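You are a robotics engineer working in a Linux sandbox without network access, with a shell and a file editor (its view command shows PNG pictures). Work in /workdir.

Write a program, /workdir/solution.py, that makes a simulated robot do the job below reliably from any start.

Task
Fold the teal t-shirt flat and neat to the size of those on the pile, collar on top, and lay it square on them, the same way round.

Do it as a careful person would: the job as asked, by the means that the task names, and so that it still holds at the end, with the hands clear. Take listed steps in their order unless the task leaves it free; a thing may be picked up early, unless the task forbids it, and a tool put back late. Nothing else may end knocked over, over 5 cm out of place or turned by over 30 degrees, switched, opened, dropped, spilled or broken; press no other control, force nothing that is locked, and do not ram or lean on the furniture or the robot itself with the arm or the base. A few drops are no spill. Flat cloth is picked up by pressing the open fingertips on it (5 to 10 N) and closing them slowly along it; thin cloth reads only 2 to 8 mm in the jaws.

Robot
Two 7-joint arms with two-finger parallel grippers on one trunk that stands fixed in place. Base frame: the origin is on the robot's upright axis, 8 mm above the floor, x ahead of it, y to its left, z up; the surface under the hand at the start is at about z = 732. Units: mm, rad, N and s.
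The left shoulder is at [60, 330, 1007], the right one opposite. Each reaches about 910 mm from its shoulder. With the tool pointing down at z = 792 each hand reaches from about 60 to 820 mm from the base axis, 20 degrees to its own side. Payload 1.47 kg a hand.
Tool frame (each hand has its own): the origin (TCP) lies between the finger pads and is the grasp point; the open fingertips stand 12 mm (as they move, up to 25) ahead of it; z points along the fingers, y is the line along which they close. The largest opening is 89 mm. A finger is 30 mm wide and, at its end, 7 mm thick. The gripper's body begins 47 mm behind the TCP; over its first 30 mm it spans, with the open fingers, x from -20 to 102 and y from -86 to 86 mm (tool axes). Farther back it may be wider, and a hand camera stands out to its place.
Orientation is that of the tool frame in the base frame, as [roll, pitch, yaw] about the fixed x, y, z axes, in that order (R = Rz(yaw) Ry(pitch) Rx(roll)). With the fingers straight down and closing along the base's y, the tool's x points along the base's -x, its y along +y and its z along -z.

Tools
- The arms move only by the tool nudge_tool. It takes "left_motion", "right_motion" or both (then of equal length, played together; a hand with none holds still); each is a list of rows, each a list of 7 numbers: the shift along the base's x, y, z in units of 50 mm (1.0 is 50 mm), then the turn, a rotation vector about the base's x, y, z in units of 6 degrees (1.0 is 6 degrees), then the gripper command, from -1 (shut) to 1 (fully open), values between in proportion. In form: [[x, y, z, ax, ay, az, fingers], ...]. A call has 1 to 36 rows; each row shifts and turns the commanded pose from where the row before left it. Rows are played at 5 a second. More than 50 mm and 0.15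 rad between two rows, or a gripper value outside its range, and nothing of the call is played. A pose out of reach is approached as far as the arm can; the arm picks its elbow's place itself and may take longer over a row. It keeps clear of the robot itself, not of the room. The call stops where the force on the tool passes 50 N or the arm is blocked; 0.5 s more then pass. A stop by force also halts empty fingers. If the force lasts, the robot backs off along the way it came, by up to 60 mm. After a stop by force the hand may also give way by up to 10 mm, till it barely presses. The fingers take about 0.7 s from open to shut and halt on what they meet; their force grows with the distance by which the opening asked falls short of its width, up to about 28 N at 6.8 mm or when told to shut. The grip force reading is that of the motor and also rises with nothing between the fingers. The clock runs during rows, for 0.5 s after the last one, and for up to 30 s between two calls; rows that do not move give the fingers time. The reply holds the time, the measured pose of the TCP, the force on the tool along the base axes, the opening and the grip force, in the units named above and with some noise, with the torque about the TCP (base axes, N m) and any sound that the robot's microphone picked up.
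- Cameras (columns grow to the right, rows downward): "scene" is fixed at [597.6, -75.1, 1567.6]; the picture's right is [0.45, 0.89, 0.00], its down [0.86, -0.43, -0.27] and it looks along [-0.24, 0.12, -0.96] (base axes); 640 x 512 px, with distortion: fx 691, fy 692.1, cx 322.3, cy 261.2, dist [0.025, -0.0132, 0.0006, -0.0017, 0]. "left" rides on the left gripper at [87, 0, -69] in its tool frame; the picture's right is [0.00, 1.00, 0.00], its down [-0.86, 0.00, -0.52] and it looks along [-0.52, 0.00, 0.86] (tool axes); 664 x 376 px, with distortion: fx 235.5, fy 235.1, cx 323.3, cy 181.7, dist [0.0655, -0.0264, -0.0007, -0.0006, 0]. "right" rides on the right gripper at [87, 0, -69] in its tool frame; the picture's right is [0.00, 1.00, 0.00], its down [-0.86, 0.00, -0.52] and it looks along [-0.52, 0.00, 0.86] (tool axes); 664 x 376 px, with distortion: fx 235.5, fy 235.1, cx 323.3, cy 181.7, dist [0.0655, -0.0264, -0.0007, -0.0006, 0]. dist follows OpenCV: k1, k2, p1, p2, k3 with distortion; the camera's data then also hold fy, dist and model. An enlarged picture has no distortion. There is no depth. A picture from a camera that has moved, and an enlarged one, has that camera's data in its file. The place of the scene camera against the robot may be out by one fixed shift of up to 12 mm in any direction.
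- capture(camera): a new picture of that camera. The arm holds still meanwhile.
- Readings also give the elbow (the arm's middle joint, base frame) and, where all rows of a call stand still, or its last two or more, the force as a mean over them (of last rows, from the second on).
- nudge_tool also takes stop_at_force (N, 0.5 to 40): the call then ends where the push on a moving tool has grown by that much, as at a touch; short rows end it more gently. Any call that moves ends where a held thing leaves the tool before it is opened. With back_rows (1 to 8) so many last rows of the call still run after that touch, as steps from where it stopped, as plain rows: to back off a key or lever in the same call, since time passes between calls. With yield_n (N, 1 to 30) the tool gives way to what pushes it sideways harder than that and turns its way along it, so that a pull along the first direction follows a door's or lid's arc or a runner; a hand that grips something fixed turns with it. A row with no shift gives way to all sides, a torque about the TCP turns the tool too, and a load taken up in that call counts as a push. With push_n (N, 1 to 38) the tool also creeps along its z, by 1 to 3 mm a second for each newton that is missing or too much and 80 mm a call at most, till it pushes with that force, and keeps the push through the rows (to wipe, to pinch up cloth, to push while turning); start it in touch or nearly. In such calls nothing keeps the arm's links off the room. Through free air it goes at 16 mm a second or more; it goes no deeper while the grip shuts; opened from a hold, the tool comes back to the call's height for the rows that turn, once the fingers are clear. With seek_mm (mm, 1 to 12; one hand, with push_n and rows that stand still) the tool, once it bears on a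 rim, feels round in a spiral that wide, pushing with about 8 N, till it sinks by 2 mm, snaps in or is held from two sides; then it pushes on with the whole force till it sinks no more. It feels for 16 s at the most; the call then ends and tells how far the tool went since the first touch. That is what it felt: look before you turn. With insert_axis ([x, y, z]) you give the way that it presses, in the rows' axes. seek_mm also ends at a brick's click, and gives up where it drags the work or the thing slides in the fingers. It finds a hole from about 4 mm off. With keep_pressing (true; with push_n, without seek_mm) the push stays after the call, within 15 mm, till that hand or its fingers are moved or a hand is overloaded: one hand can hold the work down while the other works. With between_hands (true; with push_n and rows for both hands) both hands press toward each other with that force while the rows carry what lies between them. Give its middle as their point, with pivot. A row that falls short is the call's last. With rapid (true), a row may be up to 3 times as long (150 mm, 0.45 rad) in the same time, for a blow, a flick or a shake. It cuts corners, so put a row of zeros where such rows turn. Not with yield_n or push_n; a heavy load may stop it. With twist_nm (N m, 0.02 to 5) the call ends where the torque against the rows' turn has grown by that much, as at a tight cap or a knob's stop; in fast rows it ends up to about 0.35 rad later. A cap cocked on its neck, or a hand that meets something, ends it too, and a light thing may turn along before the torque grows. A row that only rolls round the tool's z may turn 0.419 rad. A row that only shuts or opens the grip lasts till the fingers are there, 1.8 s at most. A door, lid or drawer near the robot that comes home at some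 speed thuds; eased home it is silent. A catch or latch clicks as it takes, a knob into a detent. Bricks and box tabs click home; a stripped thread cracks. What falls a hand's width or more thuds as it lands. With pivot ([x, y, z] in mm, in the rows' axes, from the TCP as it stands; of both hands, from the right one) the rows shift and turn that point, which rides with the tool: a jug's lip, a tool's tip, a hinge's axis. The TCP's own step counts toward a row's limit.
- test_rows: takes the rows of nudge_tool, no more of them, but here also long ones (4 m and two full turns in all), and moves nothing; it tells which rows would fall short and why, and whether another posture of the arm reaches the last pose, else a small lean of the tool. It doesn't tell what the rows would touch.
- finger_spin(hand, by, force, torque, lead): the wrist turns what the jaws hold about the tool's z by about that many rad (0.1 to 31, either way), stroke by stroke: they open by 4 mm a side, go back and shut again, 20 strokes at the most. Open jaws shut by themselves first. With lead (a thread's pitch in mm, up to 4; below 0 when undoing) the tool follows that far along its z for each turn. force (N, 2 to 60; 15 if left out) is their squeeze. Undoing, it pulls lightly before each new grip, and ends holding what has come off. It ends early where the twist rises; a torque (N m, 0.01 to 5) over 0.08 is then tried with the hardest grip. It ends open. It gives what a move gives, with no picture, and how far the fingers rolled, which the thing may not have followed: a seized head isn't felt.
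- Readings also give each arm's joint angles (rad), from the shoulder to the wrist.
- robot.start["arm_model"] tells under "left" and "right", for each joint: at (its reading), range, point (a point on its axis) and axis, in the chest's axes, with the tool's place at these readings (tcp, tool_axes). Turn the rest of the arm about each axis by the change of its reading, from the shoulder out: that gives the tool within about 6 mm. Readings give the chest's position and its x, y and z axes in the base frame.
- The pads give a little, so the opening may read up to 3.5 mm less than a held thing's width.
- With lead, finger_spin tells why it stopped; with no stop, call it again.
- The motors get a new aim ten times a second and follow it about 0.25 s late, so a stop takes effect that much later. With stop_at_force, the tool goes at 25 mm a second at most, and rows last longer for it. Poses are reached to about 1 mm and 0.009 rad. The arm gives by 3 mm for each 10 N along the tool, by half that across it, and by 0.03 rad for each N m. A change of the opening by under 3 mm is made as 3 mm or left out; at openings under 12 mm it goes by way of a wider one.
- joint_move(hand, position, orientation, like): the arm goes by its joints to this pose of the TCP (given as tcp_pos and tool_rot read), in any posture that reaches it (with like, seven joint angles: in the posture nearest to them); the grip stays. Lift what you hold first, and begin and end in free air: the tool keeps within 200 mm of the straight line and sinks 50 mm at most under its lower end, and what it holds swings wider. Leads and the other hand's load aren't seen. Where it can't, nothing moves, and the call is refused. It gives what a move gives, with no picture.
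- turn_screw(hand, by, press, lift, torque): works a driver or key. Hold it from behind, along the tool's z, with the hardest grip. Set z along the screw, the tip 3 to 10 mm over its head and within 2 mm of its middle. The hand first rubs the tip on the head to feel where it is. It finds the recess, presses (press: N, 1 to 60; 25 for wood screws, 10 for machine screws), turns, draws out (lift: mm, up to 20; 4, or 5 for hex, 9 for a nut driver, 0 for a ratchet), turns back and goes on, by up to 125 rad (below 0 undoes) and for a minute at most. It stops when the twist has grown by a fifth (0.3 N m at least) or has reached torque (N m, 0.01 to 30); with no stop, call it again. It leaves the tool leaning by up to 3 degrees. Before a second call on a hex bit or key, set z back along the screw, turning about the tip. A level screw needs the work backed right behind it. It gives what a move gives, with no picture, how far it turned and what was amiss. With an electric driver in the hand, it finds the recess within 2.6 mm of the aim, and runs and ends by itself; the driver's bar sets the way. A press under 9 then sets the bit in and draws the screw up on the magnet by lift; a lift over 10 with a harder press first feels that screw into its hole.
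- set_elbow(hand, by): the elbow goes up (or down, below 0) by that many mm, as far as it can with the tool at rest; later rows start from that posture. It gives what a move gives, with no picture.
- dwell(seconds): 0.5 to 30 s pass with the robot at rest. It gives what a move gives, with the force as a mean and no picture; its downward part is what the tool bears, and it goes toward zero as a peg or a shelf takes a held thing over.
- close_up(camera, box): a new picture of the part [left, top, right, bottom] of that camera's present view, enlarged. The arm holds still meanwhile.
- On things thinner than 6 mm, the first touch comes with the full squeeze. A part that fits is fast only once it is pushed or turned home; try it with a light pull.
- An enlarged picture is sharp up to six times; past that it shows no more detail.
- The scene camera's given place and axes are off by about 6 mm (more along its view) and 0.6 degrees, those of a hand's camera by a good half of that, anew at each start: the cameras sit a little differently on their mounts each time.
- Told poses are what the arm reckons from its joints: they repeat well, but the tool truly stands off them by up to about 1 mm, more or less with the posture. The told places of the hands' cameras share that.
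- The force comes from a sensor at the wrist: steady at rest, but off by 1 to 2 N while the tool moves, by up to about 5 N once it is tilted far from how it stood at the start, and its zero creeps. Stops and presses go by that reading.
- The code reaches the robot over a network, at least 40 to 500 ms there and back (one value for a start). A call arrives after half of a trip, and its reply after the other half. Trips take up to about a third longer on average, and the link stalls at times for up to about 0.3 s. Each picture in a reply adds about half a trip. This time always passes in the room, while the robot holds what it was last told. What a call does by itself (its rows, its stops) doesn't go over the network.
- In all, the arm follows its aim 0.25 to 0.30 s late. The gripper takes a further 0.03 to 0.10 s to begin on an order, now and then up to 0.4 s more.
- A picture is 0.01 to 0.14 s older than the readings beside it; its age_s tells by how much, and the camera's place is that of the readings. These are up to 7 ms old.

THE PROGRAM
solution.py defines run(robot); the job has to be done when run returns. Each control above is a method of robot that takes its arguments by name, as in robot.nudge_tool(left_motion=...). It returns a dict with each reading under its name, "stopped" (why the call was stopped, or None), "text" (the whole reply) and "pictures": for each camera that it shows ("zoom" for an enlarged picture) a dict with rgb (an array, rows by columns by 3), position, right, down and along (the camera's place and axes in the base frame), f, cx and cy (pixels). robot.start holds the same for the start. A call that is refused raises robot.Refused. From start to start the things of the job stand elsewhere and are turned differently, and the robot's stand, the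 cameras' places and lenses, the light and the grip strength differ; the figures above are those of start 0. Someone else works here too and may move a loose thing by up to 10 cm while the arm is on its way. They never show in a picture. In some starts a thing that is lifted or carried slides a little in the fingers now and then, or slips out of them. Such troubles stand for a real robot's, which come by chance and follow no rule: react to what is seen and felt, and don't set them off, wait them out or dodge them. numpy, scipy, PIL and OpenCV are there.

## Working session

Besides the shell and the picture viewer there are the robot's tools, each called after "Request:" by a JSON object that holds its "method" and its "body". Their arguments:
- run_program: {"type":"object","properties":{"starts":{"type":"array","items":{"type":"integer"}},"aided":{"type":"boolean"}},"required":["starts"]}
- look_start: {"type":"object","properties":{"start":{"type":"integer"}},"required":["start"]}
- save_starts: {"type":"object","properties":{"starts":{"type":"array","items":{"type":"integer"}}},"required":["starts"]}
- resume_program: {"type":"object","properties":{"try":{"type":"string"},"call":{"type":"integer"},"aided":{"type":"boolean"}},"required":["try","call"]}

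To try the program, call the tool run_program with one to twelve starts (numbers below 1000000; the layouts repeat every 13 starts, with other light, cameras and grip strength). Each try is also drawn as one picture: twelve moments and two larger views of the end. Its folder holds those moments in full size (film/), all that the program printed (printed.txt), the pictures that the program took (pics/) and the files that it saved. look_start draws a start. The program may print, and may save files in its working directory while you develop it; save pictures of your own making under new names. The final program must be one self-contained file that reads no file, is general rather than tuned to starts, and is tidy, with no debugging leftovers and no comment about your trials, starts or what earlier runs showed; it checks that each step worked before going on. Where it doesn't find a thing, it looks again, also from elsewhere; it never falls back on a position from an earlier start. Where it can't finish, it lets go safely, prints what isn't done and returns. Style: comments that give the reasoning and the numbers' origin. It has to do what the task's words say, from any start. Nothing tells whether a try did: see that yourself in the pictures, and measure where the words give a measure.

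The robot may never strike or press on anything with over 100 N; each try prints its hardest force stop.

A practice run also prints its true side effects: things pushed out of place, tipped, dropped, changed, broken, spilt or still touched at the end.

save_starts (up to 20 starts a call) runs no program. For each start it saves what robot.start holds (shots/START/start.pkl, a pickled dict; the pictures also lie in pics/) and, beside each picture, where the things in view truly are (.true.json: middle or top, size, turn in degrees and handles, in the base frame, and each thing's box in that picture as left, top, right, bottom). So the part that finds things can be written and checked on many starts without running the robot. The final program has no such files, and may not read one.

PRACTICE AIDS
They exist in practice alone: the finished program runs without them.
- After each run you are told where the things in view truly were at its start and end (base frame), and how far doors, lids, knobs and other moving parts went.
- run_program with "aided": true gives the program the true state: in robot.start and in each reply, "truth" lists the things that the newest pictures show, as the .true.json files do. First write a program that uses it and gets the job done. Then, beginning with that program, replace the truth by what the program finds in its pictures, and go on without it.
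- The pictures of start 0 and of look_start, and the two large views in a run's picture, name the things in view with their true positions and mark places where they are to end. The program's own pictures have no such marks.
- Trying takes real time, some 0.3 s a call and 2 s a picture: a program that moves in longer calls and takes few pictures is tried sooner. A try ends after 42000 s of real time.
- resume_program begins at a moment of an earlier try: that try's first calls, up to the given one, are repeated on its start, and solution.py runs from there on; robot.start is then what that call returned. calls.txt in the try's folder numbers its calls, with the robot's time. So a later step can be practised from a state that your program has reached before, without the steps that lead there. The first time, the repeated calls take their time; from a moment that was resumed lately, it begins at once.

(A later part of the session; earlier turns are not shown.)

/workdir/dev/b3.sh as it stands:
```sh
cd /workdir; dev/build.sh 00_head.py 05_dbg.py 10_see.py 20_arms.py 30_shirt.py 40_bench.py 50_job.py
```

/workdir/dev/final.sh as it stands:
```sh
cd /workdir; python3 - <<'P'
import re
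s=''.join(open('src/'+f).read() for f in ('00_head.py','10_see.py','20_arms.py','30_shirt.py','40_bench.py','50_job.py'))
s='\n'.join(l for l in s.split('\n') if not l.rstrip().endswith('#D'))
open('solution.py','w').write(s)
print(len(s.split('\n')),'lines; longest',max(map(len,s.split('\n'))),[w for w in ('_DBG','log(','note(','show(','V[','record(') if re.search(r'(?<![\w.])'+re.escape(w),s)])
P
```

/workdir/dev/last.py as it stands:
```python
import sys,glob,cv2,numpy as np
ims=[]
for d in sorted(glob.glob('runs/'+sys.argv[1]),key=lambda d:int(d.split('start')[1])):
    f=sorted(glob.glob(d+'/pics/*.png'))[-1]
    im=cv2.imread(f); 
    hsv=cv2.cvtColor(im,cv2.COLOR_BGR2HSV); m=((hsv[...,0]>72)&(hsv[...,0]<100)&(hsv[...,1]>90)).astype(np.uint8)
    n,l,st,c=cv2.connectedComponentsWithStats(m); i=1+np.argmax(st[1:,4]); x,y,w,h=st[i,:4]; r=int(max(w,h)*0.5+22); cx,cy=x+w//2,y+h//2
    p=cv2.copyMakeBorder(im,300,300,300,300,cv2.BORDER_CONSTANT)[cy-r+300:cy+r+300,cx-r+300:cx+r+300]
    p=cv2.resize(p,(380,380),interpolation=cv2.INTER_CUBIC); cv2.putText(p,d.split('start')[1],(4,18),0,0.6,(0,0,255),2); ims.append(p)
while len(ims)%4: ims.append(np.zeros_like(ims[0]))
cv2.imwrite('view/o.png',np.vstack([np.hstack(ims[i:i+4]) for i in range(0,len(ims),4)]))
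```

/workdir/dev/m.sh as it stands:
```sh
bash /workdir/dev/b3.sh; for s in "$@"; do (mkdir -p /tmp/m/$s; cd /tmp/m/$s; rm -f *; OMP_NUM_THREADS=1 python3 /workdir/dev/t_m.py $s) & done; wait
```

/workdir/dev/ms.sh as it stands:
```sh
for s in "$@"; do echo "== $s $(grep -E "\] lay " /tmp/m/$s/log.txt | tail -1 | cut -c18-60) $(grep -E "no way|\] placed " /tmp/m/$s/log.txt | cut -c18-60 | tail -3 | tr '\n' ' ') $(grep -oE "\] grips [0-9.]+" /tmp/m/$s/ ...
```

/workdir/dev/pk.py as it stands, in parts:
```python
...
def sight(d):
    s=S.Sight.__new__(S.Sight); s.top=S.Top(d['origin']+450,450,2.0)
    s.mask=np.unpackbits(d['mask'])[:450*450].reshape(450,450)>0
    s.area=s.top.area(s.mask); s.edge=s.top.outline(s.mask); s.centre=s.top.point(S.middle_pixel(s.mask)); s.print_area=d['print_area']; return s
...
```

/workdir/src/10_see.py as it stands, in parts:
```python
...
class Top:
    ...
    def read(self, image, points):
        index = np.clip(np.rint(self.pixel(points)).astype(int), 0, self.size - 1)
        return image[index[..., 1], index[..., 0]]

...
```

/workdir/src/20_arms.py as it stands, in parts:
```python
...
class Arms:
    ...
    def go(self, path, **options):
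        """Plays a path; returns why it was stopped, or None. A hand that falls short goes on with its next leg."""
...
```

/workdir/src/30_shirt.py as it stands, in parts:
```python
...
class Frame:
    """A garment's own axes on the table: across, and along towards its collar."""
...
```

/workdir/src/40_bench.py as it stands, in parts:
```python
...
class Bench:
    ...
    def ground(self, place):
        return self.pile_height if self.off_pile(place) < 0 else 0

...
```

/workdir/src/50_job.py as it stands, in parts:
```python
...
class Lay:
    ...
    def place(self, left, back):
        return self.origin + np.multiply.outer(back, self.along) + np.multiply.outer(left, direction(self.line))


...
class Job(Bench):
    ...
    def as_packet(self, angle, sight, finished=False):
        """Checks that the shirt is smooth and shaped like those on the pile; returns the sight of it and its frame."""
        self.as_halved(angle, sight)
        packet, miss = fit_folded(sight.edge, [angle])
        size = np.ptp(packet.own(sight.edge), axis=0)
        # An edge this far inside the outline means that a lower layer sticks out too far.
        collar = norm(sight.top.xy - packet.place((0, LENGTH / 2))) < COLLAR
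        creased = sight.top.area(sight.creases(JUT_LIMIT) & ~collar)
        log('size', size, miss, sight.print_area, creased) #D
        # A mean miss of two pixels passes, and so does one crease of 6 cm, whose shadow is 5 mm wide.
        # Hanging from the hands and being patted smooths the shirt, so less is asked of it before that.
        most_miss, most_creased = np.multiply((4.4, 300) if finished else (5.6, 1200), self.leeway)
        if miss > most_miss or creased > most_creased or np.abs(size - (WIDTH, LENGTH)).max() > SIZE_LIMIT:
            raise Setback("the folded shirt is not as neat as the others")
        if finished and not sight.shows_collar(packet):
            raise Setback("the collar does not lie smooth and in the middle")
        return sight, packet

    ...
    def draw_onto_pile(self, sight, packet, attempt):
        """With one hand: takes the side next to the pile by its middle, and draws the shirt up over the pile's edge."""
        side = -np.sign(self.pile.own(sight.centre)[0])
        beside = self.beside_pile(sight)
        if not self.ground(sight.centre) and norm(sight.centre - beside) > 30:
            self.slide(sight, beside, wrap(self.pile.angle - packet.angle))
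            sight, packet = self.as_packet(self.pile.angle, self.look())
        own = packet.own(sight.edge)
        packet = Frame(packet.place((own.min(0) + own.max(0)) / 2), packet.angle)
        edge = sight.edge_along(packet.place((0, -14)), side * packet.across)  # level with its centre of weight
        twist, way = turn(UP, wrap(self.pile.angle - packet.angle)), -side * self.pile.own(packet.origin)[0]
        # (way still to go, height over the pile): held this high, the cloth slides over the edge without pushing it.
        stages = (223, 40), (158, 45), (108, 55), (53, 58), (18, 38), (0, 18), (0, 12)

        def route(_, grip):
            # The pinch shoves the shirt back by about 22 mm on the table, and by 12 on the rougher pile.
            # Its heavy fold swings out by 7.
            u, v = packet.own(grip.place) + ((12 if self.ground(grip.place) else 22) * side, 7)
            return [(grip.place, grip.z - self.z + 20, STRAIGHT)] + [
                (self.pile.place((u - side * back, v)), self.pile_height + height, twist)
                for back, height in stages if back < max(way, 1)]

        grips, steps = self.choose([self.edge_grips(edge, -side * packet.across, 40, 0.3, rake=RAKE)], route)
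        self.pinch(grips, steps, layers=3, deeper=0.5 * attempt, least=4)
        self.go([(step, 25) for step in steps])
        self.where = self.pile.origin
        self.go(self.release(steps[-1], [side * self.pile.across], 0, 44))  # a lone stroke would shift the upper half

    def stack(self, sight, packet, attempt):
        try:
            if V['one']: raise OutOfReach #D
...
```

```bash
cd /workdir && ls runs/049_start36 | head -20; cat dev/S.sh; for s in 36 10 153 23 127; do echo == $s; grep -h "^placed\|^size\|^restart\|^setback\|^pile \[" runs/049_start$s/log.txt 2>/dev/null | cut -c1-150; done
```

```text
calls.txt
film
film.png
log.txt
pics
printed.txt
s02.pkl
s03.pkl
s04.pkl
s05.pkl
s06.pkl
s07.pkl
s08.pkl
s09.pkl
s10.pkl
s11.pkl
s12.pkl
s13.pkl
s14.pkl
s15.pkl
for d in $(ls -d /workdir/runs/$1_* | sort -V); do echo -n "== ${d##*start}: "; grep -E "\] (lay |fetch|flat\?|setback|restart|size|placed|look (sh|co))" $d/log.txt | sed -E 's/^\[[^]]*\] //; /^lay /d; s/look corners ([0-9]+)...\..*/C\1/; s/look shoulders.*/S/; s/^fetch.*/F/; s/([0-9]{2,})\.[0-9]+/\1/g; s/setback (the )?/!/; s/^(!.{22}).*/\1/; s/^(restart.{30}).*/\1/; s/, /,/g; s/flat\? ([0-9.]+) [0-9]+ ([0-9.]+).*/(\1,\2)/; s/size (\[[^]]*\]) [0-9.]+ [0-9.]+/\1/' | uniq | tr '\n' ' ' | cut -c1-${2:-500}; done
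== 36
== 10
== 153
== 23
== 127
```

```bash
cd /workdir && for s in 36 10 153 23 127; do echo == $s; grep -hE "\] (placed|size|restart|setback|pile \[|packet)" runs/049_start$s/log.txt 2>/dev/null | sed -E 's/^\[[^]]*\] //' | cut -c1-110; done
```

```text
== 36
pile [630, -525] -6.27 2.21 [182, 219] None
pile [630, -525] -6.32 2.24 [183, 222] None
size [196, 236] 2.36 2704.0 24.0
packet 236.33 195.0 5.24
placed [-97, -118] [116, 120] 0.86
size [209, 232] 4.39 2632.0 28.0
setback the shirt does not lie square on the pile
size [209, 232] 4.39 2632.0 28.0
packet 232.19 209.0 -3.54
placed [-116, -115] [92, 119] 0.89
size [203, 235] 2.93 2584.0 0.0
setback the shirt does not lie square on the pile
size [203, 235] 2.93 2584.0 0.0
packet 235.31 204.0 2.82
placed [-95, -113] [115, 123] 0.88
size [210, 234] 3.61 2580.0 0.0
setback the shirt does not lie square on the pile
size [210, 234] 3.61 2580.0 0.0
packet 234.32 208.0 -0.99
placed [-115, -114] [92, 121] 0.9
size [204, 235] 2.89 2576.0 0.0
setback the shirt does not lie square on the pile
size [204, 235] 2.89 2576.0 0.0
restart the shirt does not lie square on the pile
setback the jaws caught too little cloth
setback the jaws caught too little cloth
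setback the shirt no longer lies flat
pile [633, -525] -6.35 2.16 [183, 222] None
size [190, 224] 2.39 2720.0 0.0
packet 223.76 188.0 5.17
placed [-96, -114] [110, 115] 0.88
size [207, 226] 4.61 2368.0 88.0
placed [-97, -114] [109, 119] 0.89
size [207, 229] 3.81 2344.0 12.0
== 10
pile [625, -523] -6.24 2.13 [179, 216] None
setback stopped in row 8 (right hand): the arm was blocked (arm near the robot's body); the commanded pose is 
pile [626, -523] -6.27 2.11 [181, 219] None
size [183, 237] 3.46 2696.0 204.0
packet 236.97 183.0 7.57
placed [-98, -115] [101, 117] 0.83
size [200, 228] 6.39 2392.0 128.0
setback the folded shirt is not as neat as the others
size [200, 228] 6.39 2392.0 128.0
restart the folded shirt is not as neat as the others
setback a side is not folded as it should be
setback a side is not folded as it should be
setback the jaws caught too little cloth
setback the shirt is not folded in half
setback the jaws caught too little cloth
setback the shirt is not folded in half
setback stopped in row 4 (left hand): the held thing left the tool; the commanded pose is now the measured one
setback the shirt is not folded in half
restart the shirt is not folded in half
setback the shirt no longer lies flat
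setback the jaws caught too little cloth
setback the shirt is not folded in half
setback the jaws caught too little cloth
setback the shirt is not folded in half
pile [624, -539] -1.46 2.0 [180, 218] None
size [210, 222] 5.97 2956.0 1224.0
packet 222.26 208.0 2.65
placed [-108, -112] [115, 116] 0.87
size [217, 227] 6.67 2644.0 612.0
setback the folded shirt is not as neat as the others
size [217, 227] 6.67 2644.0 612.0
restart the folded shirt is not as neat as the others
pile [625, -539] -1.47 2.1 [180, 219] None
size [186, 242] 3.81 2976.0 48.0
packet 242.07 186.0 9.46
placed [-99, -126] [108, 123] 0.85
size [198, 241] 2.99 2732.0 352.0
placed [-101, -128] [107, 124] 0.85
size [199, 245] 3.15 2772.0 0.0
== 153
pile [624, -520] -5.92 2.21 [183, 221] None
pile [625, -519] -6.12 2.13 [183, 222] None
size [196, 224] 3.7 3016.0 168.0
packet 224.44 191.0 7.81
placed [-96, -121] [115, 116] 0.86
size [206, 228] 4.22 2436.0 244.0
setback the shirt does not lie square on the pile
size [206, 228] 4.22 2436.0 244.0
packet 228.21 203.0 -3.96
placed [-111, -119] [90, 114] 0.89
size [197, 232] 2.71 2524.0 0.0
setback the shirt does not lie square on the pile
size [197, 232] 2.71 2524.0 0.0
packet 231.94 189.0 3.22
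placed [-100, -113] [106, 120] 0.89
size [204, 230] 4.02 2448.0 32.0
placed [-100, -116] [105, 123] 0.89
size [203, 235] 3.39 3012.0 0.0
== 23
pile [450, -648] -51.12 2.23 [182, 220] None
setback a side is not folded as it should be
pile [451, -647] -51.01 2.26 [183, 220] None
size [192, 217] 4.86 2664.0 1592.0
restart the folded shirt is not as neat as the others
setback a side is not folded as it should be
setback a side is not folded as it should be
pile [450, -647] -51.67 2.24 [183, 220] None
size [197, 217] 4.42 3652.0 484.0
packet 217.44 197.0 -10.24
placed [-99, -107] [112, 113] 0.86
size [211, 220] 4.33 2388.0 412.0
setback the shirt does not lie square on the pile
size [211, 220] 4.33 2388.0 412.0
packet 220.14 204.0 0.46
placed [-106, -111] [99, 114] 0.85
size [207, 219] 3.04 2408.0 52.0
placed [-102, -112] [100, 116] 0.86
size [198, 224] 2.68 2804.0 0.0
== 127
pile [449, -645] -51.04 2.26 [182, 219] None
setback the jaws caught too little cloth
setback the shirt no longer lies flat
setback a side is not folded as it should be
setback the jaws caught too little cloth
setback the shirt is not folded in half
setback the jaws caught too little cloth
setback the shirt is not folded in half
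setback the jaws caught too little cloth
setback the shirt is not folded in half
pile [449, -645] -51.03 2.25 [181, 218] None
size [212, 211] 7.13 3036.0 2476.0
restart the folded shirt is not as neat as the others
setback a side is not folded as it should be
setback the jaws caught too little cloth
setback the shirt is not folded in half
restart no hand can turn the shirt where it lies
setback a side is not folded as it should be
pile [448, -645] -50.81 2.26 [181, 218] None
size [198, 211] 5.25 3432.0 1040.0
packet 210.68 196.0 -27.24
placed [-94, -113] [107, 103] 0.89
size [195, 215] 3.99 2164.0 292.0
placed [-94, -115] [105, 106] 0.9
size [196, 219] 3.4 2852.0 288.0
```

```bash
cd /workdir && python3 - <<'P'
def sub(f, a, b):
    s = open('src/'+f).read()
    assert s.count(a) == 1, (f, a, s.count(a))
    open('src/'+f, 'w').write(s.replace(a, b))
sub('50_job.py', '''        self.go([(step, 25) for step in steps])
        self.where = self.pile.origin
''', '''        self.go([(step, 25) for step in steps])
        if not self.ground(sight.centre):
            # Hidden under the cloth, the pile's top shirt comes along by about 14 mm, and the one below it does not.
            self.pile = Frame(self.pile.place((7 * side, 0)), self.pile.angle)
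        self.where = self.pile.origin
''')
sub('50_job.py', '''        most_miss, most_creased = np.multiply((4.4, 300) if finished else (5.6, 1200), self.leeway)
''', '''        most_miss, most_creased = np.multiply((4.4, 300) if finished else (5.6, 1200), (self.leeway, self.leeway ** 2))
''')
sub('50_job.py', '''held this high, the cloth slides over the edge without pushing it.''', '''held this high, the cloth slides easily over the edge.''')
P
bash dev/b3.sh; (timeout 500 bash dev/m.sh 0 10; bash dev/ms.sh 0 10) 2>&1 | tail -20 | cut -c1-300
```

```text
1846 solution.py
  File "/workdir/dev/t_m.py", line 28, in <module>
    J.spread,J.fold,J.release,J.slide=spread,fold,release,spin; S.V.update(eval(os.environ.get('V','{}'))); S.log('START',n); S._DBG['name']='heap'; S.run(m)
                                                                                                                                                     ~~~~~^^^
  File "/workdir/solution.py", line 1836, in run
    return job.fold_and_stack()
           ~~~~~~~~~~~~~~~~~~^^
  File "/workdir/solution.py", line 1812, in fold_and_stack
    sight, shirt = self.insist(partial(self.fold_side, side), (sight, shirt),
                   ~~~~~~~~~~~^^^^^^^^^^^^^^^^^^^^^^^^^^^^^^^^^^^^^^^^^^^^^^^
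                               partial(touched, folded), partial(touched, folded + [side]))
                               ^^^^^^^^^^^^^^^^^^^^^^^^^^^^^^^^^^^^^^^^^^^^^^^^^^^^^^^^^^^^
  File "/workdir/solution.py", line 1786, in insist
    step(*seen, attempt)
    ~~~~^^^^^^^^^^^^^^^^
  File "/workdir/solution.py", line 1594, in fold_side
    return self.fold([spot(v) for v in marks], route, -out, 15, attempt, lift=8)
           ~~~~~~~~~^^^^^^^^^^^^^^^^^^^^^^^^^^^^^^^^^^^^^^^^^^^^^^^^^^^^^^^^^^^^
TypeError: fold() got an unexpected keyword argument 'lift'
== 0  lay [732, 89] 90.0 [-1.  0.] 295.16  0.85 1.55 1.36 
== 10  lay [777, -58] 90.0 [-1.  0.] 295.15  1.4 1.86 2.04 
```

```bash
cd /workdir && grep -n "def fold\|def release" -A4 dev/t_m.py | cut -c1-220
```

```text
11:    def fold(self,spots,route,way,stroke,attempt):
12-        import inspect; draw=inspect.getclosurevars(route).nonlocals.get('draw',0)
13-        r=orig['fold'](self,spots,route,way,stroke,attempt); f=st['f']; d=way@f.across; st.setdefault('lim',[-999,999])
14-        if abs(d)>0.7:
15-            st['lim'][int(d<0)]=-88*np.sign(d); m.shirt=[f.place(np.clip(S.traced(S.OUTLINE,5),(st['lim'][0],-9),(st['lim'][1],999)))]
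--
21:    def release(self,poses,outs,stroke,opening=26,**k):
22-        if stroke==0 and S._DBG['name']=='bring':
23-            e=list(poses.values())[0].point[:2]; q=S.traced(m.shirt[0],5); d=e-q[np.argmin(S.norm(q-e))]; m.shirt=[q+d+S.unit(d)*20]
24-        elif stroke==0:
25-            e=list(poses.values())[0].point[:2]; m.shirt=[S.Frame(e,S.bearing(outs[0])).place([(0,20),(90,-200),(60,-300),(-70,-280),(-90,-150)])]
```

```bash
cd /workdir && sed -i 's/def fold(self,spots,route,way,stroke,attempt):/def fold(self,spots,route,way,stroke,attempt,**k):/; s/orig\[.fold.\](self,spots,route,way,stroke,attempt)/orig["fold"](self,spots,route,way,stroke,attempt,**k)/' dev/t_m.py; (timeout 550 bash dev/m.sh 0 10; bash dev/ms.sh 0 10) 2>&1 | tail -20 | cut -c1-300; cat dev/m.sh; bash dev/final.sh; python3 dev/lint.py; rm -rf old/src_v15; cp -r src old/src_v15; cp solution.py old/final_v15.py
```

```text
1846 solution.py
== 0  lay [732, 89] 90.0 [-1.  0.] 295.16 ] placed [-96, -119] [96, 114] 0.95 ] placed [-96, -118] [96, 113] 0.96  0.85 1.55 1.36 1.28 1.01 2.82 0.78 
== 10  lay [777, -58] 90.0 [-1.  0.] 295.15  no way [24, 48] 0 0  placed [-103, -119] [89, 113] 0.96 ] placed [-103, -119] [89, 113] 0.96  1.4 1.86 2.04 1.25 2.0 3.66 0.31 
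bash /workdir/dev/b3.sh; for s in "$@"; do (mkdir -p /tmp/m/$s; cd /tmp/m/$s; rm -f *; OMP_NUM_THREADS=1 python3 /workdir/dev/t_m.py $s) & done; wait
1738 lines; longest 120 []
```

Request:
{"method": "run_program", "body": {"starts": [248,249,250,251,252,253,254,255,256,257,258,259], "aided": false}}

```text
start 248: the program ran to its end; ended at 347 s after 163 calls; force stops 0; side effects: none; picture: runs/054_start248/film.png
truly, at the start (base frame, mm): teal t-shirt middle [583.0, -67.0, 765.0], its own corners (two of the hem, then the upper outer ends) [[602.0, -67.0, 740.0], [549.0, -26.0, 740.0], [516.0, 0.0, 744.0], [671.0, -112.0, 740.0]], the middle of its top edge [541.0, 40.0, 740.0], 24% lying open; folded orange t-shirt middle [546.0, -301.0, 770.0], turned -60.0 degrees; folded white t-shirt middle [552.0, -295.0, 749.0], turned -62.0 degrees
truly, at the end (base frame, mm): teal t-shirt middle [533.0, -307.0, 792.0], its own corners (two of the hem, then the upper outer ends) [[584.0, -238.0, 785.0], [607.0, -291.0, 788.0], [535.0, -329.0, 785.0], [565.0, -309.0, 801.0]], the middle of its top edge [641.0, -257.0, 782.0], 29% lying open; folded orange t-shirt middle [546.0, -301.0, 770.0], turned -60.0 degrees; folded white t-shirt middle [552.0, -295.0, 749.0], turned -62.0 degrees

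start 249: the program ran to its end; ended at 1 s after 1 calls; force stops 0; side effects: none; picture: runs/054_start249/film.png
truly, at the start (base frame, mm): teal t-shirt middle [324.0, -821.0, 769.0], its own corners (two of the hem, then the upper outer ends) [[325.0, -840.0, 745.0], [365.0, -787.0, 745.0], [391.0, -753.0, 749.0], [281.0, -909.0, 745.0]], the middle of its top edge [431.0, -777.0, 745.0], 24% lying open
truly, at the end (base frame, mm): teal t-shirt middle [324.0, -821.0, 769.0], its own corners (two of the hem, then the upper outer ends) [[325.0, -840.0, 745.0], [365.0, -787.0, 745.0], [391.0, -753.0, 749.0], [281.0, -909.0, 745.0]], the middle of its top edge [431.0, -777.0, 745.0], 24% lying open
The shirt is not neatly on the pile: only one hand reaches the shirt, and spreading it out takes two

start 250: the program ran to its end; ended at 230 s after 95 calls; force stops 0; side effects: none; picture: runs/054_start250/film.png
truly, at the start (base frame, mm): teal t-shirt middle [378.0, -57.0, 765.0], its own corners (two of the hem, then the upper outer ends) [[396.0, -63.0, 741.0], [360.0, -7.0, 741.0], [337.0, 29.0, 745.0], [446.0, -128.0, 740.0]], the middle of its top edge [374.0, 58.0, 741.0], 24% lying open; folded orange t-shirt middle [446.0, -394.0, 771.0], turned -98.0 degrees; folded white t-shirt middle [456.0, -397.0, 749.0], turned -101.0 degrees
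truly, at the end (base frame, mm): teal t-shirt middle [438.0, -392.0, 792.0], its own corners (two of the hem, then the upper outer ends) [[522.0, -376.0, 789.0], [504.0, -436.0, 788.0], [451.0, -403.0, 786.0], [454.0, -453.0, 794.0]], the middle of its top edge [555.0, -406.0, 783.0], 27% lying open; folded orange t-shirt middle [446.0, -394.0, 771.0], turned -98.0 degrees; folded white t-shirt middle [456.0, -397.0, 749.0], turned -101.0 degrees

start 251: the program ran to its end; ended at 499 s after 212 calls; force stops 0; side effects: none; picture: runs/054_start251/film.png
truly, at the start (base frame, mm): teal t-shirt middle [581.0, 59.0, 760.0], its own corners (two of the hem, then the upper outer ends) [[600.0, 59.0, 736.0], [549.0, 102.0, 736.0], [517.0, 130.0, 740.0], [667.0, 11.0, 735.0]], the middle of its top edge [544.0, 168.0, 736.0], 24% lying open
truly, at the end (base frame, mm): teal t-shirt middle [626.0, -292.0, 787.0], its own corners (two of the hem, then the upper outer ends) [[720.0, -287.0, 785.0], [708.0, -354.0, 787.0], [618.0, -307.0, 781.0], [628.0, -317.0, 786.0]], the middle of its top edge [740.0, -321.0, 778.0], 28% lying open; folded orange t-shirt middle [639.0, -298.0, 766.0], turned -101.0 degrees; folded white t-shirt middle [649.0, -296.0, 744.0], turned -104.0 degrees

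start 252: the program ran to its end; ended at 513 s after 227 calls; force stops 0; side effects: none; picture: runs/054_start252/film.png
truly, at the start (base frame, mm): teal t-shirt middle [573.0, -106.0, 771.0], its own corners (two of the hem, then the upper outer ends) [[589.0, -116.0, 747.0], [568.0, -53.0, 747.0], [554.0, -13.0, 751.0], [622.0, -192.0, 747.0]], the middle of its top edge [597.0, 6.0, 747.0], 24% lying open; folded orange t-shirt middle [534.0, -350.0, 777.0], turned -83.0 degrees; folded white t-shirt middle [545.0, -343.0, 756.0], turned -85.0 degrees
truly, at the end (base frame, mm): teal t-shirt middle [528.0, -350.0, 799.0], its own corners (two of the hem, then the upper outer ends) [[605.0, -291.0, 795.0], [612.0, -371.0, 793.0], [532.0, -299.0, 796.0], [553.0, -392.0, 800.0]], the middle of its top edge [638.0, -328.0, 789.0], 27% lying open; folded orange t-shirt middle [534.0, -350.0, 777.0], turned -83.0 degrees; folded white t-shirt middle [545.0, -343.0, 756.0], turned -85.0 degrees

start 253: the program ran to its end; ended at 319 s after 120 calls; force stops 0; side effects: none; picture: runs/054_start253/film.png
truly, at the start (base frame, mm): teal t-shirt middle [510.0, -10.0, 761.0], its own corners (two of the hem, then the upper outer ends) [[528.0, -15.0, 736.0], [487.0, 38.0, 736.0], [460.0, 71.0, 740.0], [585.0, -74.0, 736.0]], the middle of its top edge [494.0, 104.0, 736.0], 24% lying open; folded orange t-shirt middle [471.0, -217.0, 766.0], turned -106.0 degrees; folded white t-shirt middle [480.0, -214.0, 745.0], turned -108.0 degrees
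truly, at the end (base frame, mm): teal t-shirt middle [460.0, -209.0, 787.0], its own corners (two of the hem, then the upper outer ends) [[555.0, -197.0, 786.0], [516.0, -269.0, 785.0], [496.0, -171.0, 786.0], [461.0, -217.0, 786.0]], the middle of its top edge [577.0, -237.0, 778.0], 30% lying open; folded orange t-shirt middle [471.0, -217.0, 766.0], turned -106.0 degrees; folded white t-shirt middle [480.0, -214.0, 745.0], turned -108.0 degrees

start 254: the program ran to its end; ended at 234 s after 91 calls; force stops 0; side effects: none; picture: runs/054_start254/film.png
truly, at the start (base frame, mm): teal t-shirt middle [517.0, -64.0, 760.0], its own corners (two of the hem, then the upper outer ends) [[534.0, -74.0, 736.0], [510.0, -11.0, 736.0], [495.0, 28.0, 740.0], [570.0, -148.0, 735.0]], the middle of its top edge [537.0, 49.0, 736.0], 24% lying open; folded orange t-shirt middle [613.0, -346.0, 766.0], turned -68.0 degrees; folded white t-shirt middle [621.0, -339.0, 744.0], turned -70.0 degrees
truly, at the end (base frame, mm): teal t-shirt middle [599.0, -349.0, 787.0], its own corners (two of the hem, then the upper outer ends) [[662.0, -288.0, 781.0], [684.0, -354.0, 784.0], [593.0, -339.0, 781.0], [621.0, -372.0, 786.0]], the middle of its top edge [710.0, -301.0, 778.0], 29% lying open; folded orange t-shirt middle [613.0, -346.0, 766.0], turned -68.0 degrees; folded white t-shirt middle [621.0, -339.0, 744.0], turned -70.0 degrees

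start 255: the program ran to its end; ended at 577 s after 250 calls; force stops 0; side effects: none; picture: runs/054_start255/film.png
truly, at the start (base frame, mm): teal t-shirt middle [640.0, 20.0, 772.0], its own corners (two of the hem, then the upper outer ends) [[655.0, 9.0, 747.0], [638.0, 73.0, 747.0], [626.0, 114.0, 751.0], [684.0, -69.0, 747.0]], the middle of its top edge [670.0, 131.0, 748.0], 24% lying open; folded orange t-shirt middle [712.0, -269.0, 777.0], turned -72.0 degrees
truly, at the end (base frame, mm): teal t-shirt middle [699.0, -276.0, 798.0], its own corners (two of the hem, then the upper outer ends) [[775.0, -172.0, 796.0], [794.0, -279.0, 798.0], [699.0, -213.0, 795.0], [732.0, -320.0, 801.0]], the middle of its top edge [808.0, -252.0, 789.0], 28% lying open; folded orange t-shirt middle [712.0, -270.0, 777.0], turned -73.0 degrees; folded white t-shirt middle [721.0, -257.0, 756.0], turned -75.0 degrees

start 256: the program ran to its end; ended at 1222 s after 504 calls; force stops 0; side effects: none; picture: runs/054_start256/film.png
truly, at the start (base frame, mm): teal t-shirt middle [686.0, 15.0, 767.0], its own corners (two of the hem, then the upper outer ends) [[705.0, 13.0, 743.0], [657.0, 60.0, 743.0], [627.0, 89.0, 747.0], [769.0, -39.0, 743.0]], the middle of its top edge [656.0, 126.0, 743.0], 24% lying open; folded orange t-shirt middle [641.0, -381.0, 773.0], turned -70.0 degrees; folded white t-shirt middle [649.0, -373.0, 752.0], turned -73.0 degrees
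truly, at the end (base frame, mm): teal t-shirt middle [630.0, -394.0, 794.0], its own corners (two of the hem, then the upper outer ends) [[683.0, -322.0, 790.0], [720.0, -411.0, 792.0], [622.0, -363.0, 788.0], [671.0, -404.0, 794.0]], the middle of its top edge [754.0, -373.0, 785.0], 30% lying open; folded orange t-shirt middle [644.0, -380.0, 773.0], turned -69.0 degrees; folded white t-shirt middle [652.0, -373.0, 752.0], turned -72.0 degrees

start 257: the program ran to its end; ended at 1609 s after 728 calls; force stops 0; side effects: none; picture: runs/054_start257/film.png
truly, at the start (base frame, mm): teal t-shirt middle [645.0, -219.0, 760.0], its own corners (two of the hem, then the upper outer ends) [[661.0, -230.0, 735.0], [642.0, -166.0, 735.0], [629.0, -126.0, 739.0], [692.0, -306.0, 735.0]], the middle of its top edge [672.0, -108.0, 735.0], 24% lying open; folded orange t-shirt middle [629.0, -524.0, 765.0], turned -97.0 degrees; folded white t-shirt middle [639.0, -523.0, 744.0], turned -100.0 degrees
truly, at the end (base frame, mm): teal t-shirt middle [617.0, -543.0, 787.0], its own corners (two of the hem, then the upper outer ends) [[737.0, -451.0, 784.0], [664.0, -570.0, 785.0], [630.0, -504.0, 780.0], [636.0, -583.0, 789.0]], the middle of its top edge [733.0, -552.0, 777.0], 30% lying open; folded orange t-shirt middle [629.0, -527.0, 765.0], turned -96.0 degrees
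The shirt is not neatly on the pile: the folded shirt is not as neat as the others

start 258: the program ran to its end; ended at 215 s after 88 calls; force stops 0; side effects: none; picture: runs/054_start258/film.png
truly, at the start (base frame, mm): teal t-shirt middle [516.0, 141.0, 764.0], its own corners (two of the hem, then the upper outer ends) [[535.0, 140.0, 740.0], [486.0, 186.0, 740.0], [455.0, 214.0, 744.0], [599.0, 89.0, 740.0]], the middle of its top edge [484.0, 252.0, 740.0], 24% lying open; folded orange t-shirt middle [533.0, -142.0, 770.0], turned -79.0 degrees; folded white t-shirt middle [544.0, -131.0, 749.0], turned -81.0 degrees
truly, at the end (base frame, mm): teal t-shirt middle [523.0, -144.0, 791.0], its own corners (two of the hem, then the upper outer ends) [[594.0, -81.0, 790.0], [605.0, -146.0, 788.0], [587.0, -152.0, 795.0], [534.0, -169.0, 795.0]], the middle of its top edge [633.0, -110.0, 783.0], 28% lying open; folded orange t-shirt middle [533.0, -142.0, 770.0], turned -79.0 degrees; folded white t-shirt middle [544.0, -131.0, 749.0], turned -81.0 degrees

start 259: the program ran to its end; ended at 503 s after 202 calls; force stops 0; side effects: none; picture: runs/054_start259/film.png
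truly, at the start (base frame, mm): teal t-shirt middle [543.0, 49.0, 767.0], its own corners (two of the hem, then the upper outer ends) [[555.0, 35.0, 743.0], [551.0, 102.0, 743.0], [547.0, 144.0, 747.0], [569.0, -46.0, 742.0]], the middle of its top edge [594.0, 152.0, 743.0], 24% lying open; folded orange t-shirt middle [557.0, -342.0, 773.0], turned -83.0 degrees; folded white t-shirt middle [569.0, -331.0, 752.0], turned -85.0 degrees
truly, at the end (base frame, mm): teal t-shirt middle [544.0, -344.0, 794.0], its own corners (two of the hem, then the upper outer ends) [[608.0, -296.0, 791.0], [614.0, -364.0, 791.0], [536.0, -323.0, 788.0], [578.0, -383.0, 797.0]], the middle of its top edge [666.0, -327.0, 785.0], 29% lying open; folded orange t-shirt middle [557.0, -342.0, 773.0], turned -83.0 degrees; folded white t-shirt middle [569.0, -331.0, 752.0], turned -85.0 degrees
```

```bash
cd /workdir && python3 dev/last.py '054_*'; cat dev/meas.py | head -40
```

```text
# usage: meas.py RUN  "start:x,y,z,turn ..."  : measure the end picture against the true pile pose
import sys,glob,json,cv2,numpy as np
sys.path.insert(0,'old'); import final_v13 as S
ims=[]
for item in sys.argv[1:]:
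    name,v=item.split(':'); x,y,z,t=map(float,v.split(','))
    d='runs/%s_start%s'%tuple(name.split('_'))
    f=sorted(glob.glob(d+'/pics/*.png'),key=lambda f:int(f.split('/')[-1].split('_')[0]))[-1]
    p=json.load(open(f[:-3]+'json')); p['rgb']=cv2.imread(f)[...,::-1].copy(); p=S.balanced(p); p['clear']=np.ones(p['rgb'].shape[:2],bool)
    pile=S.Frame((x,y),np.radians(t+90)); s=S.Sight([p],pile.origin,z+10.5+8)
    own=pile.own(s.edge); fr,miss=S.fit_folded(s.edge,[pile.angle])
    beyond=np.array([own.max(0),-own.min(0)])-(94.5,114.5)
    size=np.ptp(fr.own(s.edge),axis=0)
    print(name,'size',size.round(),'(pile 189x229) beyond edges',beyond.round().ravel(),'turn',np.degrees(S.wrap(fr.angle-pile.angle)).round(1),'miss',round(miss,1))
    g=np.stack(np.meshgrid(np.arange(-190,190)*0.8,-np.arange(-190,190)*0.8),-1)
    px=S.project(p,np.dstack([pile.place(g),np.full(g.shape[:2],z+18)]))
    im=cv2.remap(p['rgb'],px,None,cv2.INTER_CUBIC)[...,::-1].copy()
    for m,c in((0,(0,140,255)),(15,(0,0,255))):
        cv2.rectangle(im,(int(190-(94.5+m)/.8),int(190-(114.5+m)/.8)),(int(190+(94.5+m)/.8),int(190+(114.5+m)/.8)),c,1)
    cv2.putText(im,name,(4,18),0,0.6,(0,0,255),2); ims.append(im)
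while len(ims)%4: ims.append(np.zeros_like(ims[0]))
cv2.imwrite('view/o.png',np.vstack([np.hstack(ims[i:i+4]) for i in range(0,len(ims),4)]))
```

View /workdir/view/o.png

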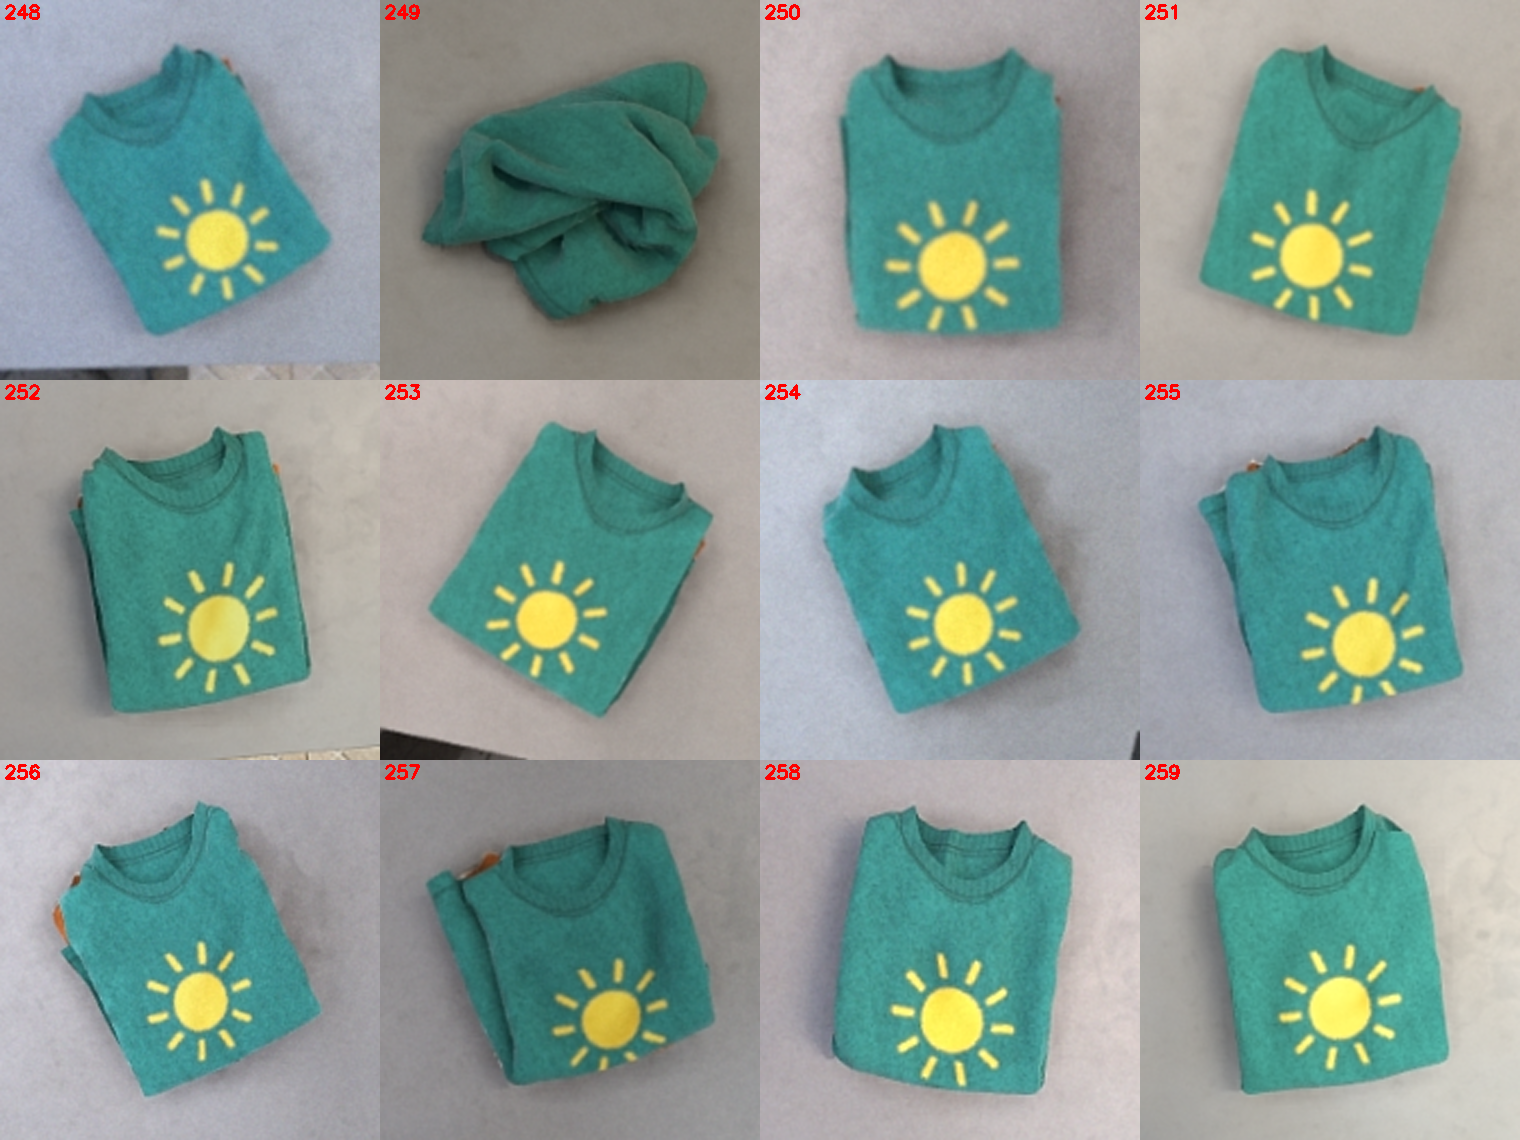

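```bash
cd /workdir && python3 dev/meas.py 054_248:546,-301,770,-60 054_250:446,-394,771,-98 054_251:639,-298,766,-101 054_252:534,-350,777,-83 054_253:471,-217,766,-106 054_254:613,-346,766,-68 054_255:712,-270,777,-73 054_256:644,-380,773,-69 054_257:629,-527,765,-96 054_258:533,-142,770,-79 054_259:557,-342,773,-83; cat runs/054_*/printed.txt; grep -il "left the tool\|blocked" runs/054_*/calls.txt
```

```text
054_248 size [201. 241.] (pile 189x229) beyond edges [11. -0.  4. 12.] turn 2.1 miss 2.6
054_250 size [184. 233.] (pile 189x229) beyond edges [-6.  7.  1. -3.] turn 0.2 miss 2.8
054_251 size [202. 235.] (pile 189x229) beyond edges [ 7. -2.  6.  8.] turn -1.1 miss 2.7
054_252 size [185. 233.] (pile 189x229) beyond edges [-6.  8.  6. -3.] turn 1.7 miss 2.6
054_253 size [206. 233.] (pile 189x229) beyond edges [ 4. -4. 11.  9.] turn 2.1 miss 2.9
054_254 size [194. 235.] (pile 189x229) beyond edges [0. 5. 5. 2.] turn 0.9 miss 2.9
054_255 size [201. 230.] (pile 189x229) beyond edges [ 1. -0. 10.  1.] turn -0.4 miss 2.2
054_256 size [208. 247.] (pile 189x229) beyond edges [13.  4.  4. 15.] turn -1.4 miss 3.1
054_257 size [224. 214.] (pile 189x229) beyond edges [19. -8. 19. -6.] turn 1.4 miss 8.9
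054_258 size [194. 236.] (pile 189x229) beyond edges [4. 5. 6. 3.] turn 2.5 miss 2.4
054_259 size [199. 243.] (pile 189x229) beyond edges [ 6. 13.  3.  2.] turn 0.2 miss 2.4
The shirt is not neatly on the pile: only one hand reaches the shirt, and spreading it out takes two
The shirt is not neatly on the pile: the folded shirt is not as neat as the others
```

View /workdir/view/o.png

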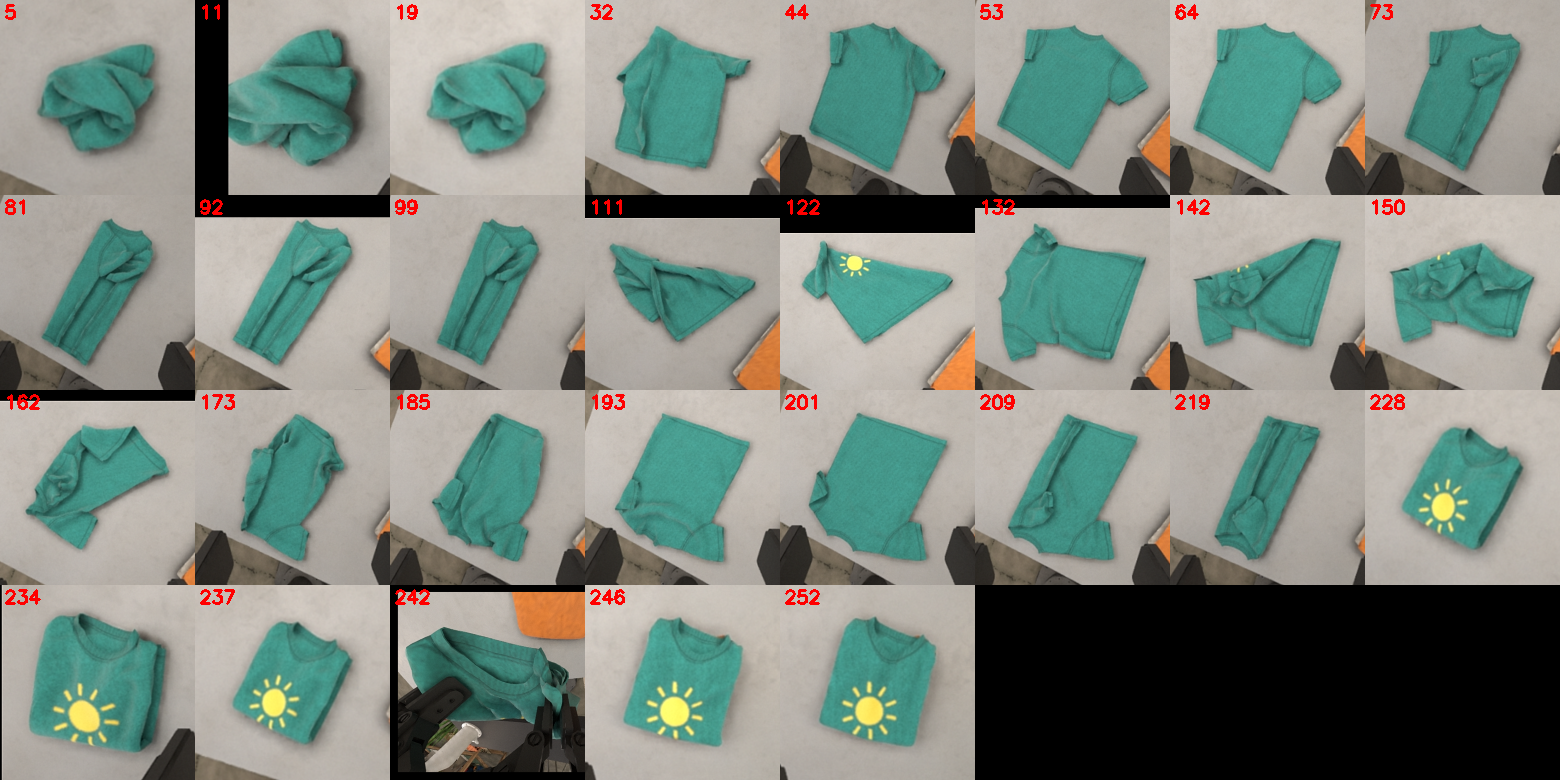

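```bash
cd /workdir && cmp solution.py old/final_v15.py && cat dev/hist.py && python3 dev/hist.py 054_start251 1 500 8
```

```text
import sys,glob,cv2,numpy as np
d=glob.glob('runs/'+sys.argv[1])[0]; lo,hi=int(sys.argv[2]),int(sys.argv[3]); n=int(sys.argv[4]) if len(sys.argv)>4 else 6; S=1560//n
ims=[]
for f in sorted(glob.glob(d+'/pics/*right.png')):
    k=int(f.split('/')[-1][:3])
    if not lo<=k<=hi: continue
    im=cv2.imread(f); hsv=cv2.cvtColor(cv2.GaussianBlur(im,(5,5),0),cv2.COLOR_BGR2HSV); m=((hsv[...,0]>72)&(hsv[...,0]<100)&(hsv[...,1]>90)).astype(np.uint8)
    c,l,st,_=cv2.connectedComponentsWithStats(m)
    if c<2: continue
    i=1+np.argmax(st[1:,4]); x,y,w,h=st[i,:4]; r=min(int(max(w,h)*0.5+35),290); cx,cy=x+w//2,y+h//2
    p=cv2.copyMakeBorder(im,300,300,300,300,cv2.BORDER_CONSTANT)[cy-r+300:cy+r+300,cx-r+300:cx+r+300]
    p=cv2.resize(p,(S,S),interpolation=cv2.INTER_CUBIC); cv2.putText(p,str(k),(4,18),0,0.6,(0,0,255),2); ims.append(p)
while len(ims)%n: ims.append(np.zeros_like(ims[0]))
cv2.imwrite('view/o.png',np.vstack([np.hstack(ims[i:i+n]) for i in range(0,len(ims),n)]))
```

View /workdir/view/o.png

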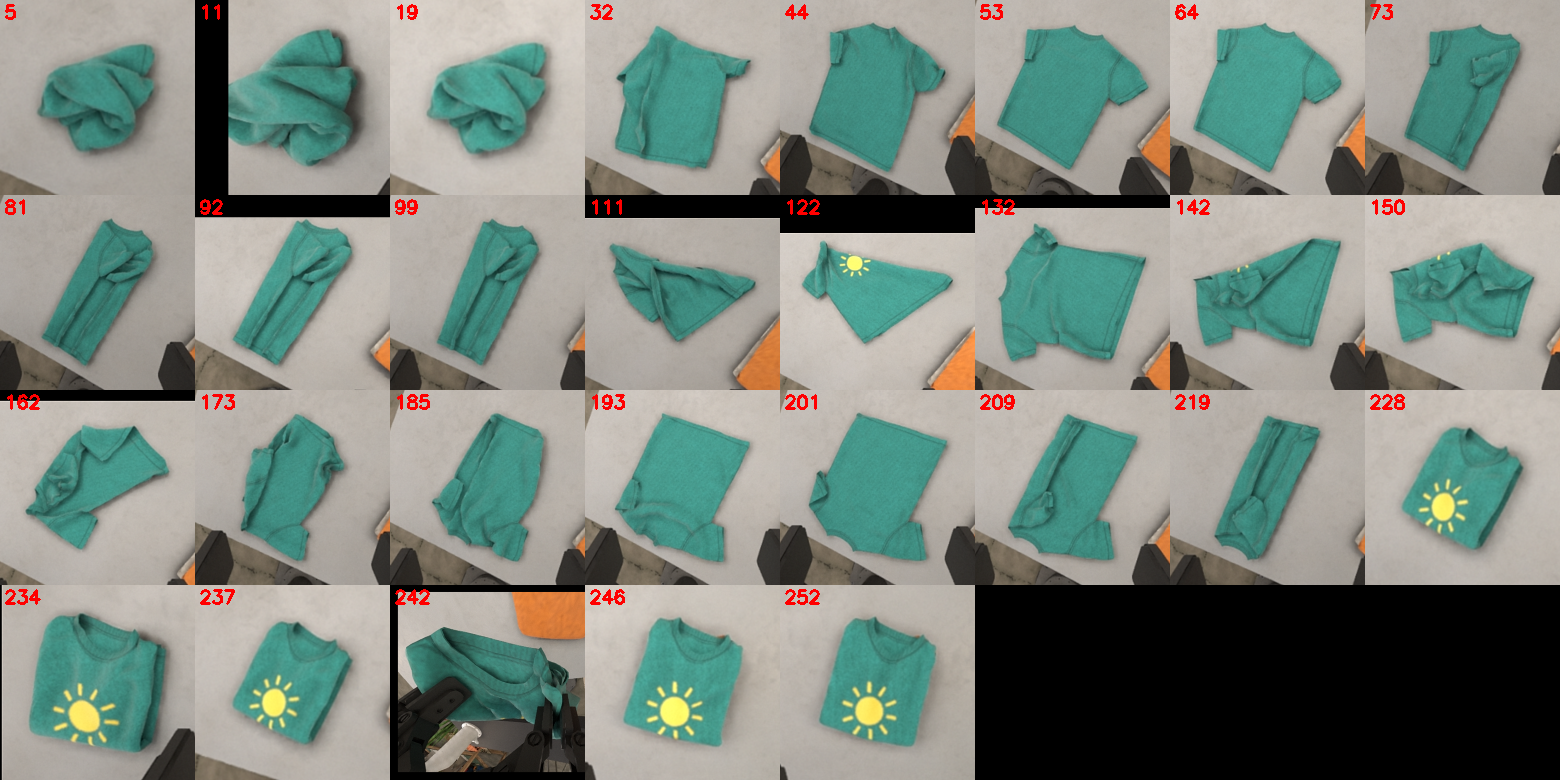

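```bash
cd /workdir && for s in 252 255 259; do python3 dev/hist.py 054_start$s 40 500 10; cp view/o.png view/h$s.png; done; python3 -c "
import cv2,numpy as np
cv2.imwrite('view/o.png',np.vstack([np.vstack([cv2.imread(f'view/h{s}.png'),np.full((8,1560,3),255,np.uint8)]) for s in (252,255,259)]))"
```

```text
(no output)
```

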